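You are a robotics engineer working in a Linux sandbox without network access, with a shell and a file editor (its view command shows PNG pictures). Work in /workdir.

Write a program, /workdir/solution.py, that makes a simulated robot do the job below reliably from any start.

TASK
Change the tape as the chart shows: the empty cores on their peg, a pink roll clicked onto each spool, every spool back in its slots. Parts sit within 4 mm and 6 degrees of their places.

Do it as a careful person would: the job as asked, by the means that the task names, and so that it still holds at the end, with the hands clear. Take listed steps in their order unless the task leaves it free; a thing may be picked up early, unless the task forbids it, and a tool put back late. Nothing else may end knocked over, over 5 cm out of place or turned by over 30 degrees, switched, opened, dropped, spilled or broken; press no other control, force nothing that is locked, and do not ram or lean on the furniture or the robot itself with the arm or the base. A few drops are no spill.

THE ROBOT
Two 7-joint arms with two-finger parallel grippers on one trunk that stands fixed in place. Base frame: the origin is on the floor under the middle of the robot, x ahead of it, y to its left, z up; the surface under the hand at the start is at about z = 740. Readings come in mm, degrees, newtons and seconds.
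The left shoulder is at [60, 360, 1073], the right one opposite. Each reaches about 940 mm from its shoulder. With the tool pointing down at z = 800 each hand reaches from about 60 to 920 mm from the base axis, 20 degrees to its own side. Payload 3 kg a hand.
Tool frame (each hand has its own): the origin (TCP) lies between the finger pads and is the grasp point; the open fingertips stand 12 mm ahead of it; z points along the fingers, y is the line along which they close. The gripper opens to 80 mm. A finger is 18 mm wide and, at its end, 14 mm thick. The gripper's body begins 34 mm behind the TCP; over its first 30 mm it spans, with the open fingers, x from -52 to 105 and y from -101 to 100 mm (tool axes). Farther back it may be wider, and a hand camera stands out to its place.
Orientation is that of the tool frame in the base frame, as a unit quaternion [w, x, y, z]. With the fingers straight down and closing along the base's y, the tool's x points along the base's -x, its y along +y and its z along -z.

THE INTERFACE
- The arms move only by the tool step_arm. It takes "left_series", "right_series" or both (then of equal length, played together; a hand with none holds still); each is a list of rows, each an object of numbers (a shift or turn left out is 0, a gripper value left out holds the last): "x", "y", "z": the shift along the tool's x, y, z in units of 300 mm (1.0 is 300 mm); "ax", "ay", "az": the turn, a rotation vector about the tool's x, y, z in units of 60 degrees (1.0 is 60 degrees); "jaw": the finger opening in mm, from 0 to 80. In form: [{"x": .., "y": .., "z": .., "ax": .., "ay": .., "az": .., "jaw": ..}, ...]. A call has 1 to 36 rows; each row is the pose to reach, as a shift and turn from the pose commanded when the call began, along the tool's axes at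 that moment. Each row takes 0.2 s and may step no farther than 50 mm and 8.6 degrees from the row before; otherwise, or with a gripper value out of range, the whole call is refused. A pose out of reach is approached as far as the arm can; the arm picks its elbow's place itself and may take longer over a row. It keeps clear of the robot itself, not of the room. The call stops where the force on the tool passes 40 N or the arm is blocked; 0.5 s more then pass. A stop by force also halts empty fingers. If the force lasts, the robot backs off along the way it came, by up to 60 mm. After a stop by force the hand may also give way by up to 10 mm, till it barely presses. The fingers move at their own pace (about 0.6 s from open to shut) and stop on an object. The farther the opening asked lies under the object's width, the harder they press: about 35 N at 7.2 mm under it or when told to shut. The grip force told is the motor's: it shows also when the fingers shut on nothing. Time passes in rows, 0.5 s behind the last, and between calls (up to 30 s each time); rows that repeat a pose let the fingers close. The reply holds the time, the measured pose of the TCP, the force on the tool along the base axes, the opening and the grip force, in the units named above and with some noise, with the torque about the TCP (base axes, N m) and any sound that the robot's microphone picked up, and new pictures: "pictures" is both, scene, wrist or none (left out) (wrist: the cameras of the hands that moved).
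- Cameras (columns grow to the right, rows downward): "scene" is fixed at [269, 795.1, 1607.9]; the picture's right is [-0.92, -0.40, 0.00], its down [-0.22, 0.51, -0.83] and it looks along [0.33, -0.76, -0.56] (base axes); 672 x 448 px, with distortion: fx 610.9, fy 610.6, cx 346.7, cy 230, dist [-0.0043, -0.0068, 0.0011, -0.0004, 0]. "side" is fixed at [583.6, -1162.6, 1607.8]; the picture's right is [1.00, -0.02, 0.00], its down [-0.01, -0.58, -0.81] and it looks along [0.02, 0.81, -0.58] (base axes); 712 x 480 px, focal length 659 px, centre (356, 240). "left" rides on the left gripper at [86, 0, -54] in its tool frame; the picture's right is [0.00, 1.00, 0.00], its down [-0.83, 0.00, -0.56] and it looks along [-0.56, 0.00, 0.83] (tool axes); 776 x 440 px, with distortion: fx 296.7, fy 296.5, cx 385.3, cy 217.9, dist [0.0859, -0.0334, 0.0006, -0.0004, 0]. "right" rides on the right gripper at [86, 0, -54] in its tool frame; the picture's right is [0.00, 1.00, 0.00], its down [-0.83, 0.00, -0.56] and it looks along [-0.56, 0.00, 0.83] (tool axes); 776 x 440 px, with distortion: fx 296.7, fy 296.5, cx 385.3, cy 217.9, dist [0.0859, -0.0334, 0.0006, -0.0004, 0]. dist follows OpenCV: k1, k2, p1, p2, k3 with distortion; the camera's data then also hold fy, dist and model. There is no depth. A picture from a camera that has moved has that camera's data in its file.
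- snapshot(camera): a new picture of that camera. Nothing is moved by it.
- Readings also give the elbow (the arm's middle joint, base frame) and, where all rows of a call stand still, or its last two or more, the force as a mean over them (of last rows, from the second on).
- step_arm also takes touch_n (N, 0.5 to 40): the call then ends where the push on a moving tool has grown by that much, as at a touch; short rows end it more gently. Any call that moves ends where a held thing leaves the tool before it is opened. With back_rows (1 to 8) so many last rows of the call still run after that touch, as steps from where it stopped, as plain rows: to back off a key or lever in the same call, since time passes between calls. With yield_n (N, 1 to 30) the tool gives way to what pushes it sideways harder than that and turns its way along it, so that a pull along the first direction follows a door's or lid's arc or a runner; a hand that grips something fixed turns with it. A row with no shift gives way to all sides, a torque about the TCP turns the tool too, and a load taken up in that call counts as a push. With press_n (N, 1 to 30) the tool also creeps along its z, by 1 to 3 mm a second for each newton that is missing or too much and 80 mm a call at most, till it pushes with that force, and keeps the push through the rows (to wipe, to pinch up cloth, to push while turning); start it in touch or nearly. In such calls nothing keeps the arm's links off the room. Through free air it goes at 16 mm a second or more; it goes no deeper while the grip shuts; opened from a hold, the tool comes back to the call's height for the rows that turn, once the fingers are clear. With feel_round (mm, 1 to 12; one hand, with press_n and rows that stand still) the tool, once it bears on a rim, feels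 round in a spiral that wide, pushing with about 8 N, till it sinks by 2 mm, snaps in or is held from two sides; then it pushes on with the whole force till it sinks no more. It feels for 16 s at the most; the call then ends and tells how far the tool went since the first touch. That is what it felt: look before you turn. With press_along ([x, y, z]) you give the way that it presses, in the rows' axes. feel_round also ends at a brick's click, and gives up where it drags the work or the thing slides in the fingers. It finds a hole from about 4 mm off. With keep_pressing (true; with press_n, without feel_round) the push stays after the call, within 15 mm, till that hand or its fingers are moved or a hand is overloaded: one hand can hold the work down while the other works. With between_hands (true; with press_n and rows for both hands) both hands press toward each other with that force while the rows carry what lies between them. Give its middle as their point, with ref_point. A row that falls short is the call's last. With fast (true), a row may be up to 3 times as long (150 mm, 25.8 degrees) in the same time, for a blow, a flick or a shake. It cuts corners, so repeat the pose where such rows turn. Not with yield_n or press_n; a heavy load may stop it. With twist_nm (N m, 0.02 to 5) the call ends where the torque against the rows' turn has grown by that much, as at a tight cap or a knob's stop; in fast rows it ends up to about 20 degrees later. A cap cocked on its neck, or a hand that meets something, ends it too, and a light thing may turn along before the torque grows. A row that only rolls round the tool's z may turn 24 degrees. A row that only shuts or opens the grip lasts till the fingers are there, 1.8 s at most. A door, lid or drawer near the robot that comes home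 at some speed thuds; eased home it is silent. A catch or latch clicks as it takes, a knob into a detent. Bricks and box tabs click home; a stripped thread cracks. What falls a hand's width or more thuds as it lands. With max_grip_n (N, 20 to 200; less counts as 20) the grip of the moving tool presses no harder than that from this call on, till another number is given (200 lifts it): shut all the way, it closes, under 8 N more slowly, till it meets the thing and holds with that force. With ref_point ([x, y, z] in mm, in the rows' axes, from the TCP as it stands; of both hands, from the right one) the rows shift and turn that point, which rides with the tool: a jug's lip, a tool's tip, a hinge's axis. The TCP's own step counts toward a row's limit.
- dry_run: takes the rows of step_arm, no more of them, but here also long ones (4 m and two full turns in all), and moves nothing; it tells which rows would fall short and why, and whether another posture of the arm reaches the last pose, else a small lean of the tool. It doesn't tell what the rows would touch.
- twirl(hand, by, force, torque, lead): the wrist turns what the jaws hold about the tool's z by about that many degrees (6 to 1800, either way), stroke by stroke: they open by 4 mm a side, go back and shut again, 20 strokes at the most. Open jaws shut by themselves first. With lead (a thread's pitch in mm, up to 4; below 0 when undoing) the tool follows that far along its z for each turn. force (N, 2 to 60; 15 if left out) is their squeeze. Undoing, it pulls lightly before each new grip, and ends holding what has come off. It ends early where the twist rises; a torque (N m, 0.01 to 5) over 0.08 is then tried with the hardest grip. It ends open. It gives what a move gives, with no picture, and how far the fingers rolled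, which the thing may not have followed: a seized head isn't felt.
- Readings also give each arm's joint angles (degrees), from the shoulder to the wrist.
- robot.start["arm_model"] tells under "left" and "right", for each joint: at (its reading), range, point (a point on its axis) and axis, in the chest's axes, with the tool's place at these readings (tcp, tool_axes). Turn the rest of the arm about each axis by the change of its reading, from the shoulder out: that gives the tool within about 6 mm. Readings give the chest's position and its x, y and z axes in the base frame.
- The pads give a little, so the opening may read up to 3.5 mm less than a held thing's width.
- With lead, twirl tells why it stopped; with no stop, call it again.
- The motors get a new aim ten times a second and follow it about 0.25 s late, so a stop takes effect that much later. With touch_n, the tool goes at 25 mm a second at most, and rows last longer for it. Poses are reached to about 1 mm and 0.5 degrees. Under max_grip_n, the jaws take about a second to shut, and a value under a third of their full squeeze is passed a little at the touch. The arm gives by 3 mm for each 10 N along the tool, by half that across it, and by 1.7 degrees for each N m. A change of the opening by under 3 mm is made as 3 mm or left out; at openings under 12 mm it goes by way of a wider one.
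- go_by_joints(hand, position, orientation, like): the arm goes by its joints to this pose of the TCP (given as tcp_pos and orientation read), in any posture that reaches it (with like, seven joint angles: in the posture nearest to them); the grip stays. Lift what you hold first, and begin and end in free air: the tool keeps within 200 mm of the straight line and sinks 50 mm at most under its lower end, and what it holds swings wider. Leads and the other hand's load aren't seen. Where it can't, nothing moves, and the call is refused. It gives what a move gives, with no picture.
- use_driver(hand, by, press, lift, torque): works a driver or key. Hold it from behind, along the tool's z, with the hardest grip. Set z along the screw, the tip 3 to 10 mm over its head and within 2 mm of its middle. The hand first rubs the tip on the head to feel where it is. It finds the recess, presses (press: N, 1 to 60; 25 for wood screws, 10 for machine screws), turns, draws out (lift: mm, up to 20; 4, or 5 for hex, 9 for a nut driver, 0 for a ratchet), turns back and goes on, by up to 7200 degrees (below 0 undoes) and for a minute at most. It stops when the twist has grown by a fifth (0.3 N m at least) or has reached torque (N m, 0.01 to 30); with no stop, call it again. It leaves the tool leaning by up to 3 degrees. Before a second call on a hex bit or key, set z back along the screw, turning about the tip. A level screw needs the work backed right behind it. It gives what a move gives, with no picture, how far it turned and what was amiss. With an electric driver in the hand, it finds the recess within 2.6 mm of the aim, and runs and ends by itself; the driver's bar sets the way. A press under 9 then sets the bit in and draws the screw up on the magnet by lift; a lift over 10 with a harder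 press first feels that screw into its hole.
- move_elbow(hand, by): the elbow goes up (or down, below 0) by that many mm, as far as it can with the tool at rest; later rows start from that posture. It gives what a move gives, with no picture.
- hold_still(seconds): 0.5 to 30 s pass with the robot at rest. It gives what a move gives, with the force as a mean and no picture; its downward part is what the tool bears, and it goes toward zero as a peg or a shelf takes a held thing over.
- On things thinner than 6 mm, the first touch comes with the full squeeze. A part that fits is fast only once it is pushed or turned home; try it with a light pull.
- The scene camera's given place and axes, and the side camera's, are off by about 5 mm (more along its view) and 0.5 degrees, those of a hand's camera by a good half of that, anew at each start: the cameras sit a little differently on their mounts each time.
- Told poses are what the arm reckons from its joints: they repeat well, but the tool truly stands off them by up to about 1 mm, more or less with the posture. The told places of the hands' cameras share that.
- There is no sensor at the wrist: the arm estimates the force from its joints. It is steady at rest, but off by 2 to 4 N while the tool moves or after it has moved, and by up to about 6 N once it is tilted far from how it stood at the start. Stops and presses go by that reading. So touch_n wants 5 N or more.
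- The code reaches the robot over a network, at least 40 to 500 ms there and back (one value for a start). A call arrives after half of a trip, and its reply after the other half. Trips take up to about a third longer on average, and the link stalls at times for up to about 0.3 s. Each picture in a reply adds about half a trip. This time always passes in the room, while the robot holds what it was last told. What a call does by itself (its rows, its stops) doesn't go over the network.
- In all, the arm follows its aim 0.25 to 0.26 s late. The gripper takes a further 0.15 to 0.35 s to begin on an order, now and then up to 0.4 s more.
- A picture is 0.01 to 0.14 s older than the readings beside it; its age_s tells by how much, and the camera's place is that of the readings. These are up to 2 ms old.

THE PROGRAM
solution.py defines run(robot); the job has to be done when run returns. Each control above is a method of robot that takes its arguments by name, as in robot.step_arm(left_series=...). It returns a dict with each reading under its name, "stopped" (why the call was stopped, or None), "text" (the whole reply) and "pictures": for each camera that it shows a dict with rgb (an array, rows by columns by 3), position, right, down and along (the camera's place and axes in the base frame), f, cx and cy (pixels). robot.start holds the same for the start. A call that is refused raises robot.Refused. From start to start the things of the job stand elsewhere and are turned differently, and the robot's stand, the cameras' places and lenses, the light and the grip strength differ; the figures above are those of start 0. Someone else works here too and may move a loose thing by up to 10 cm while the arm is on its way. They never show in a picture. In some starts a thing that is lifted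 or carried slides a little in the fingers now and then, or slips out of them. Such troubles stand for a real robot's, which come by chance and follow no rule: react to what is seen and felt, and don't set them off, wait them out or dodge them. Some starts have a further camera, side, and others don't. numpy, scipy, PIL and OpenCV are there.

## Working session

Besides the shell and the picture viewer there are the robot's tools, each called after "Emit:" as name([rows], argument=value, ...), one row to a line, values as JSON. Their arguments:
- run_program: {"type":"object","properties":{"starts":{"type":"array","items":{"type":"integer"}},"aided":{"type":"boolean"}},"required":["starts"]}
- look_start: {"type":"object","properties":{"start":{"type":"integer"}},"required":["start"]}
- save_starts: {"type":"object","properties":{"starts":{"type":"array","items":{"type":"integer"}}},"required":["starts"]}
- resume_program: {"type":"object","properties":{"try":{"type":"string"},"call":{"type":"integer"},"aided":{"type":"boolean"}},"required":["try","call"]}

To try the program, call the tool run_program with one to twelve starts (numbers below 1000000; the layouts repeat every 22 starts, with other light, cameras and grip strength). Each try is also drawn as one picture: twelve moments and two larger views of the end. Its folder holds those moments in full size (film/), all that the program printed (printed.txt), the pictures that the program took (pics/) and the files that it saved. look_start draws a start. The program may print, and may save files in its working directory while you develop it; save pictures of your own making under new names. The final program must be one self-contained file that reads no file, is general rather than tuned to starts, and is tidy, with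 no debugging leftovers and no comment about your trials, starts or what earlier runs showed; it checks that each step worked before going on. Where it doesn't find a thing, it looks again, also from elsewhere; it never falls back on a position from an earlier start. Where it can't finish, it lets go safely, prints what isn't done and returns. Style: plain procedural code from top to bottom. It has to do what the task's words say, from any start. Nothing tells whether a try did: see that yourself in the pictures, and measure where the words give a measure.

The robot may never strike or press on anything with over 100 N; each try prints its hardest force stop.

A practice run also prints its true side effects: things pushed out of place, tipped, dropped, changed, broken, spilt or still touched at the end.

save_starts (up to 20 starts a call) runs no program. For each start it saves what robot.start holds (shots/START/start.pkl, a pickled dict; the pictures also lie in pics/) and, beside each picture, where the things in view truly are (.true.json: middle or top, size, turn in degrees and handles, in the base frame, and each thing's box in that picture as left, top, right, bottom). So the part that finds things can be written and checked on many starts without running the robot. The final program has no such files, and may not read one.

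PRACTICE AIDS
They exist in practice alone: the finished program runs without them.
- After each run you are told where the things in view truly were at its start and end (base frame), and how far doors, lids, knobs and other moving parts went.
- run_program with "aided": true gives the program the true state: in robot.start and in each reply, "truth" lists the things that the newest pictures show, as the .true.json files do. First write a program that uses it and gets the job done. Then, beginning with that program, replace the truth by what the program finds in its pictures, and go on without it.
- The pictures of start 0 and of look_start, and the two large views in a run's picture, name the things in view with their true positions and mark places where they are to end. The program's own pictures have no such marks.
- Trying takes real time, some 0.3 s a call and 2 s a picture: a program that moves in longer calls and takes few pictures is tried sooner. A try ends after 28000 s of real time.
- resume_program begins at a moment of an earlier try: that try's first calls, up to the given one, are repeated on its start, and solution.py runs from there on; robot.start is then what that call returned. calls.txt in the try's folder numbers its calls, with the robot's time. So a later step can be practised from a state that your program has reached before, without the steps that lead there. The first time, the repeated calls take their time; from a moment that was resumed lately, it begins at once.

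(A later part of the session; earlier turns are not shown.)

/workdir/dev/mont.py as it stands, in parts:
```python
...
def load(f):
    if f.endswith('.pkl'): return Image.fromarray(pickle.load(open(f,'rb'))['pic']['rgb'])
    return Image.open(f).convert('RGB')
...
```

View /tmp/m.png

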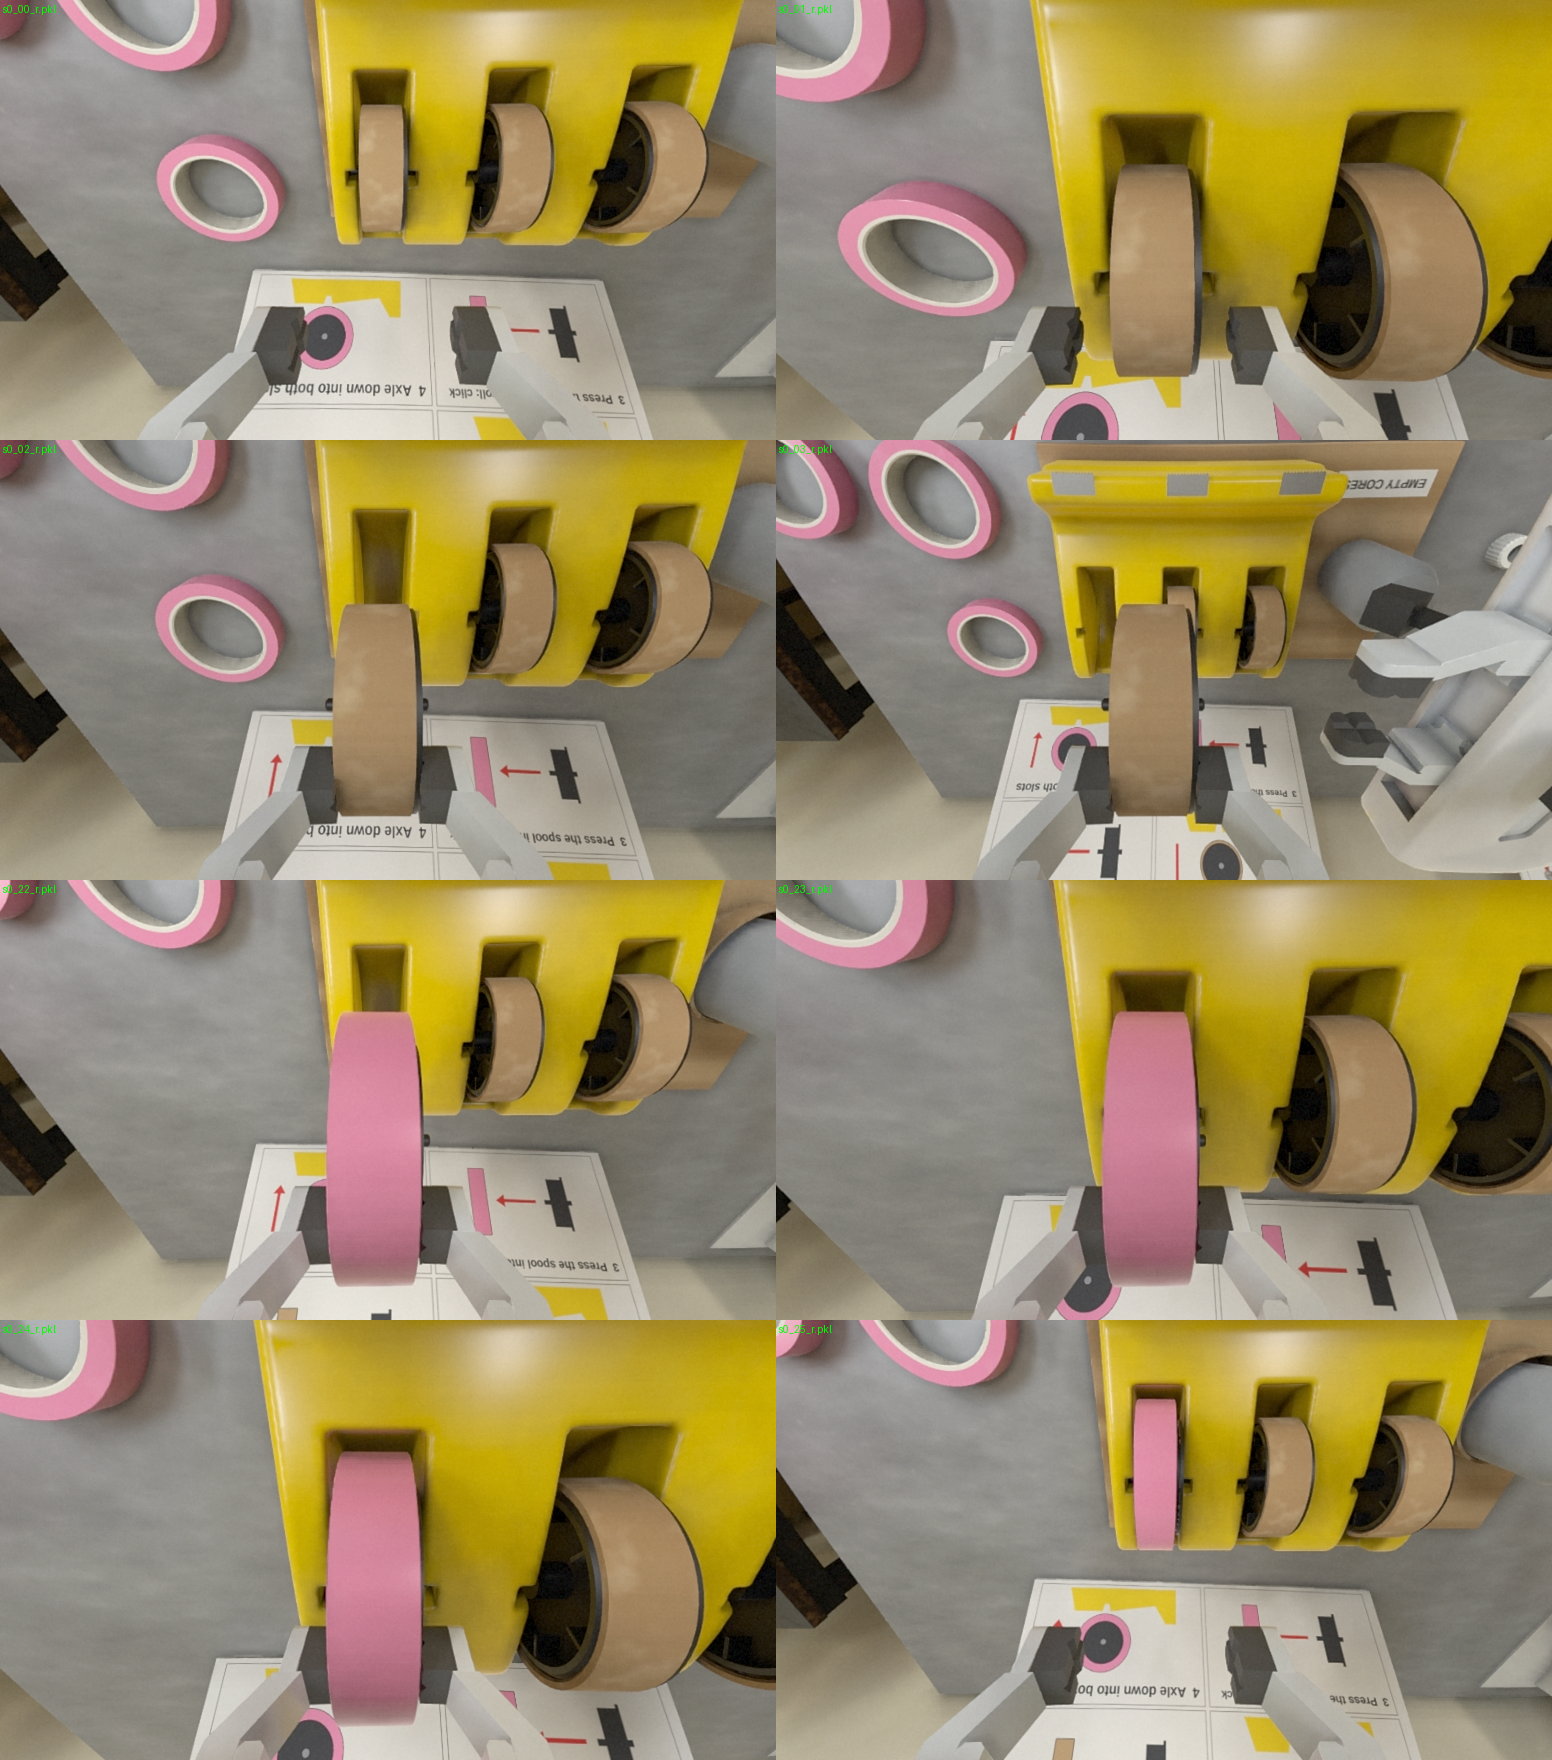

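```bash
cd /workdir/dev; cat > tip.py <<'EOF'
import numpy as np
a=np.radians(np.arange(0,360,3))
def sd(P):
    r=np.hypot(P[...,0],P[...,1]); z=P[...,2]
    n=np.array([13.5,8])/np.hypot(13.5,8)
    return np.maximum(np.maximum(z,r-35),(r-27)*n[0]+z*n[1])
def ring(C,u,w,r,h): return C+h*u+r*(np.cos(a)[:,None]*w+np.sin(a)[:,None]*np.array([1.,0,0]))
def ev(th,dy,dz,dx=0):
    t=np.radians(th); u=np.array([0,-np.cos(t),-np.sin(t)]); w=np.array([0,np.sin(t),-np.cos(t)]); C=np.array([dx,dy,dz])
    cl=min(sd(ring(C,u,w,r,h)).min() for r,h in ((33,12),(35,12),(37,10),(3,21.5),(8,14.5)))
    Cc=C+1*w
    for s in np.arange(0,40,.5):
        if min(sd(ring(Cc,u,w,r,12+s)).min() for r in (38,41.5))<0: break
    return round(cl,1),s
if __name__=='__main__':
    print('old', [(th,ev(th,dy,dz+4,-6)) for th,dy,dz in ((30,29.4,33),(45,17.6,31),(60,8.1,27),(75,1.4,26),(90,0,25))])
    for th in (20,25,30,35,40,45,50,60,70,80,90):
        best=[]
        for dy in np.arange(-6,45,1.):
            for dz in np.arange(10,45,1.):
                cl,s=ev(th,dy,dz)
                if cl>=2.5 and s>=2: best.append((s,dz,dy,cl)); break
        print(th,' '.join('%d/%d:%.0f'%(b[2],b[1],b[0]) for b in best[::3]))
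EOF
python3 tip.py
```

```text
old [(30, (np.float64(8.5), np.float64(8.5))), (45, (np.float64(6.1), np.float64(8.0))), (60, (np.float64(4.8), np.float64(9.0))), (75, (np.float64(8.5), np.float64(15.5))), (90, (np.float64(7.5), np.float64(25.5)))]
20 26/44:2 29/39:2 32/33:2 35/28:2 38/15:6 41/13:9 44/13:12
25 22/43:2 25/39:2 28/34:2 31/29:2 34/23:6 37/16:8 40/15:12 43/15:16
30 -6/44:2 -3/44:2 0/44:2 3/44:2 6/44:2 9/44:2 12/44:2 15/44:2 18/43:2 21/39:2 24/35:3 27/30:3 30/25:5 33/17:8 36/17:12 39/16:16 42/16:19
35 -6/43:2 -3/43:2 0/43:2 3/43:2 6/43:2 9/43:2 12/43:2 15/41:2 18/39:4 21/34:4 24/29:4 27/24:6 30/18:10 33/18:13 36/18:17 39/18:20 42/18:24
40 -6/42:3 -3/42:3 0/42:3 3/42:3 6/42:3 9/42:3 12/39:2 15/37:4 18/33:4 21/28:4 24/23:6 27/19:10 30/19:14 33/19:18 36/19:22 39/19:26 42/19:30
45 -6/40:2 -3/40:2 0/40:2 3/40:2 6/40:2 9/38:3 12/36:4 15/32:4 18/27:4 21/22:8 24/20:12 27/20:16 30/20:20 33/20:24 36/20:28 39/20:33 42/20:37
50 -6/38:2 -3/38:2 0/38:2 3/38:2 6/36:2 9/35:4 12/31:5 15/26:5 18/21:8 21/21:13 24/21:18 27/21:22 30/21:27 33/21:32 36/21:36 39/21:40 42/19:36
60 -6/33:2 -3/33:2 0/32:2 3/31:4 6/30:7 9/24:6 12/23:10 15/23:16 18/23:22 21/23:28 24/23:34 27/23:40 30/23:34 33/23:32 36/23:30 39/22:29 42/20:26
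70 -6/27:3 -3/26:4 0/26:8 3/24:10 6/24:12 9/24:20 12/24:28 15/24:37 18/24:40 21/24:28 24/24:26 27/24:24 30/24:24 33/24:24 36/23:22 39/21:20 42/16:15
80 -6/25:10 -3/25:14 0/25:18 3/25:25 6/25:40 9/25:40 12/25:28 15/25:20 18/25:20 21/25:18 24/25:18 27/25:18 30/24:17 33/24:17 36/22:16 39/17:10 42/12:6
90 -6/24:22 -3/24:40 0/24:40 3/24:24 6/24:19 9/24:14 12/24:12 15/24:12 18/24:12 21/24:12 24/24:12 27/24:12 30/24:12 33/22:10 36/17:6 39/15:4 42/15:4
```

```bash
cd /workdir/runs/011_start0;  python3 ../../dev/mont.py s0_13_r.pkl s0_14_r.pkl s0_15_r.pkl s0_16_l.pkl s0_16b_r.pkl s0_16b_l.pkl s0_18_r.pkl s0_18_l.pkl s0_20_r.pkl s0_21_l.pkl -c 2 -g 0.7; cd /workdir; python3 - <<'EOF'
import pickle,numpy as np
np.set_printoptions(precision=0,suppress=True,linewidth=200)
for s in range(22):
    st=pickle.load(open(f'shots/{s}/start.pkl','rb')); P=st['pictures']
    print(s,np.array(st['left_tcp_pos']),np.array(st['left_joint angles']),np.array(st['right_tcp_pos']),np.array(st['right_joint angles']),st['left_orientation'],[(k[:2],p.get('model'),round(p['f'])) for k,p in P.items()],np.array(P['scene']['position']))
print(st['arm_model']['left']['range'],st['arm_model']['right']['range'],st.keys())
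EOF
```

```text
0 [ 504.  107. 1030.] [ 25.  -4.   4. 129.   0.  54.  29.] [ 551. -343. 1106.] [  2. -11.  -0. 126.   0.  65.   2.] [0.0, 0.0, 1.0, 0.0] [('sc', 'radial', 611), ('ri', 'radial', 297), ('le', 'radial', 297), ('si', None, 659)] [ 269.  795. 1608.]
1 [ 567.  188. 1095.] [ 14.  -3.   5. 119.   0.  64.  19.] [ 515. -342. 1092.] [  2. -17.  -0. 134.   0.  63.   2.] [0.0, -0.001, 1.0, 0.0] [('sc', 'radial', 587), ('ri', 'radial', 297), ('le', 'radial', 297), ('si', None, 578)] [ 194.  584. 1408.]
2 [ 538.  162. 1026.] [ 17.  -2.   5. 128.   0.  54.  22.] [ 536. -260. 1066.] [  6. -10.   6. 131.   1.  59.  11.] [0.0, 0.0, 1.0, 0.0] [('sc', 'radial', 488), ('ri', 'radial', 297), ('le', 'radial', 297), ('si', None, 609)] [ 484. -819. 1397.]
3 [ 509.  126. 1038.] [ 23.  -5.   5. 130.   0.  56.  27.] [ 501. -265. 1087.] [  7. -17.   5. 135.   2.  62.  11.] [0.0, 0.0, 1.0, 0.0] [('sc', 'radial', 487), ('ri', 'radial', 297), ('le', 'radial', 297), ('si', None, 506)] [ 566. -791. 1464.]
4 [ 658.  174. 1112.] [12. 12.  6. 96. -1. 71. 18.] [ 557. -406. 1036.] [ -7.  -6.   1. 131.   0.  55.  -5.] [-0.001, 0.0, 1.0, 0.0] [('sc', 'radial', 460), ('ri', 'radial', 297), ('le', 'radial', 297), ('si', None, 659)] [ 975. -482. 1685.]
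5 [ 537.  147. 1113.] [ 19.  -6.   5. 119.   0.  67.  24.] [ 448. -254. 1116.] [  9. -28.   6. 139.   3.  68.  13.] [0.0, 0.0, 1.0, 0.0] [('sc', 'radial', 609), ('ri', 'radial', 297), ('le', 'radial', 297), ('si', None, 659)] [ 270.  531. 1385.]
6 [ 500.  150. 1098.] [ 19. -11.   6. 127.   1.  64.  24.] [ 470. -340. 1079.] [  2. -24.   1. 143.   0.  62.   2.] [0.0, 0.0, 1.0, 0.0] [('sc', 'radial', 504), ('ri', 'radial', 297), ('le', 'radial', 297), ('si', None, 474)] [ 417. -599. 1636.]
7 [ 559.  214. 1097.] [ 11.  -6.   5. 122.   1.  64.  16.] [ 526. -331. 1020.] [ -0. -10.   4. 138.   1.  52.   3.] [0.0, 0.0, 1.0, 0.0] [('sc', 'radial', 478), ('ri', 'radial', 297), ('le', 'radial', 297), ('si', None, 659)] [ 847.  525. 1525.]
8 [ 638.  146. 1066.] [ 17.  12.   4. 104.  -1.  64.  21.] [ 467. -252. 1016.] [  7. -18.   8. 146.   3.  51.  12.] [0.0, 0.0, 1.0, 0.0] [('sc', 'radial', 452), ('ri', 'radial', 297), ('le', 'radial', 297), ('si', None, 617)] [ 484. -766. 1406.]
9 [ 480.   71. 1011.] [ 30.  -2.   5. 131.   0.  52.  34.] [ 534. -391. 1098.] [ -3. -14.  -0. 130.  -0.  64.  -4.] [0.001, 0.001, 1.0, 0.0] [('sc', 'radial', 504), ('ri', 'radial', 297), ('le', 'radial', 297), ('si', None, 659)] [ 422. -868. 1330.]
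10 [ 624.  189. 1058.] [ 11.   8.   6. 111.  -1.  62.  17.] [ 463. -268. 1021.] [  7. -20.   6. 148.   3.  52.  11.] [0.0, 0.0, 1.0, 0.0] [('sc', 'radial', 480), ('ri', 'radial', 297), ('le', 'radial', 297), ('si', None, 659)] [ 437. -826. 1352.]
11 [ 624.  233. 1073.] [  8.   5.   5. 112.  -0.  63.  13.] [ 430. -292. 1058.] [  6. -30.   4. 150.   2.  60.   8.] [0.0, 0.0, 1.0, -0.001] [('sc', 'radial', 466), ('ri', 'radial', 297), ('le', 'radial', 297), ('si', None, 659)] [ 525. -709. 1469.]
12 [ 536.  202. 1057.] [ 13.  -7.   6. 129.   1.  58.  18.] [ 464. -278. 1024.] [  6. -20.   6. 148.   2.  53.  10.] [0.0, 0.0, 1.0, 0.0] [('sc', 'radial', 469), ('ri', 'radial', 297), ('le', 'radial', 297), ('si', None, 659)] [ 705. -722. 1479.]
13 [ 596.  157. 1093.] [ 14.   3.   7. 111.  -0.  66.  21.] [ 537. -312. 1019.] [  1.  -8.   5. 136.   1.  52.   5.] [0.0, 0.0, 1.0, 0.0] [('sc', 'radial', 611), ('ri', 'radial', 297), ('le', 'radial', 297), ('si', None, 568)] [ 232.  823. 1601.]
14 [ 647.  151. 1088.] [ 16.  12.   4. 100.  -1.  68.  20.] [ 526. -330. 1023.] [ -0. -10.   4. 138.   1.  52.   3.] [0.0, 0.0, 1.0, 0.0] [('sc', 'radial', 611), ('ri', 'radial', 297), ('le', 'radial', 297), ('si', None, 542)] [ 265.  720. 1682.]
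15 [ 608.  138. 1058.] [ 18.   8.   4. 110.  -1.  62.  23.] [ 526. -284. 1057.] [  4. -12.   5. 134.   1.  58.   8.] [0.0, 0.0, 1.0, 0.0] [('sc', 'radial', 611), ('ri', 'radial', 297), ('le', 'radial', 297), ('si', None, 473)] [ 257.  619. 1397.]
16 [ 420.  576. 1116.] [-30. -24.  -0. 137.  -0.  67. -31.] [ 449. -304. 1076.] [  3. -28.   4. 146.   2.  62.   6.] [0.0, 0.0, 1.0, 0.0] [('sc', 'radial', 483), ('ri', 'radial', 297), ('le', 'radial', 297), ('si', None, 659)] [ 349. -809. 1467.]
17 [ 504.  160. 1086.] [ 18. -11.   6. 129.   1.  62.  23.] [ 520. -320. 1098.] [ -0. -16.   5. 132.   2.  64.   4.] [0.0, 0.0, 1.0, 0.0] [('sc', 'radial', 460), ('ri', 'radial', 297), ('le', 'radial', 297), ('si', None, 535)] [ 970.  162. 1617.]
18 [ 641.  176. 1015.] [ 13.  14.   5. 109.  -1.  57.  18.] [ 526. -268. 1095.] [  6. -13.   5. 130.   1.  64.  10.] [0.0, 0.0, 1.0, 0.0] [('sc', 'radial', 611), ('ri', 'radial', 297), ('le', 'radial', 297), ('si', None, 659)] [  379. -1018.  1695.]
19 [ 588.  135. 1011.] [ 18.   8.   5. 118.  -1.  54.  24.] [ 595. -353. 1072.] [  1.  -2.  -1. 121.  -0.  61.   1.] [0.0, 0.002, 1.0, 0.001] [('sc', 'radial', 532), ('ri', 'radial', 297), ('le', 'radial', 297), ('si', None, 659)] [ 829. -710. 1529.]
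20 [ 646.  140. 1041.] [ 16.  15.   5. 103.  -2.  62.  22.] [ 475. -246. 1052.] [  7. -19.   8. 142.   3.  57.  13.] [0.0, 0.0, 1.0, 0.0] [('sc', 'radial', 611), ('ri', 'radial', 297), ('le', 'radial', 297), ('si', None, 521)] [  45.  214. 1412.]
21 [ 563.   95. 1097.] [ 22.   2.   6. 112.  -0.  66.  28.] [ 454. -316. 1016.] [  2. -22.   4. 151.   2.  52.   4.] [0.0, 0.0, 1.0, 0.0] [('sc', 'radial', 611), ('ri', 'radial', 297), ('le', 'radial', 297), ('si', None, 478)] [ 410.  664. 1385.]
[[-164.0, 164.0], [-99.0, 99.0], [-164.0, 164.0], [6.0, 174.0], [-164.0, 164.0], [-33.0, 179.0], [-209.0, 119.0]] [[-164.0, 164.0], [-99.0, 99.0], [-164.0, 164.0], [6.0, 174.0], [-164.0, 164.0], [-33.0, 179.0], [-209.0, 119.0]] dict_keys(['stopped', 'text', 't', 'left_tcp_pos', 'left_orientation', 'left_wrist_force', 'left_moment', 'left_gripper_width', 'left_gripper_force', 'left_joint angles', 'left_elbow', 'right_tcp_pos', 'right_orientation', 'right_wrist_force', 'right_moment', 'right_gripper_width', 'right_gripper_force', 'right_joint angles', 'right_elbow', 'chest position', 'chest axes', 'pictures', 'arm_model'])
```

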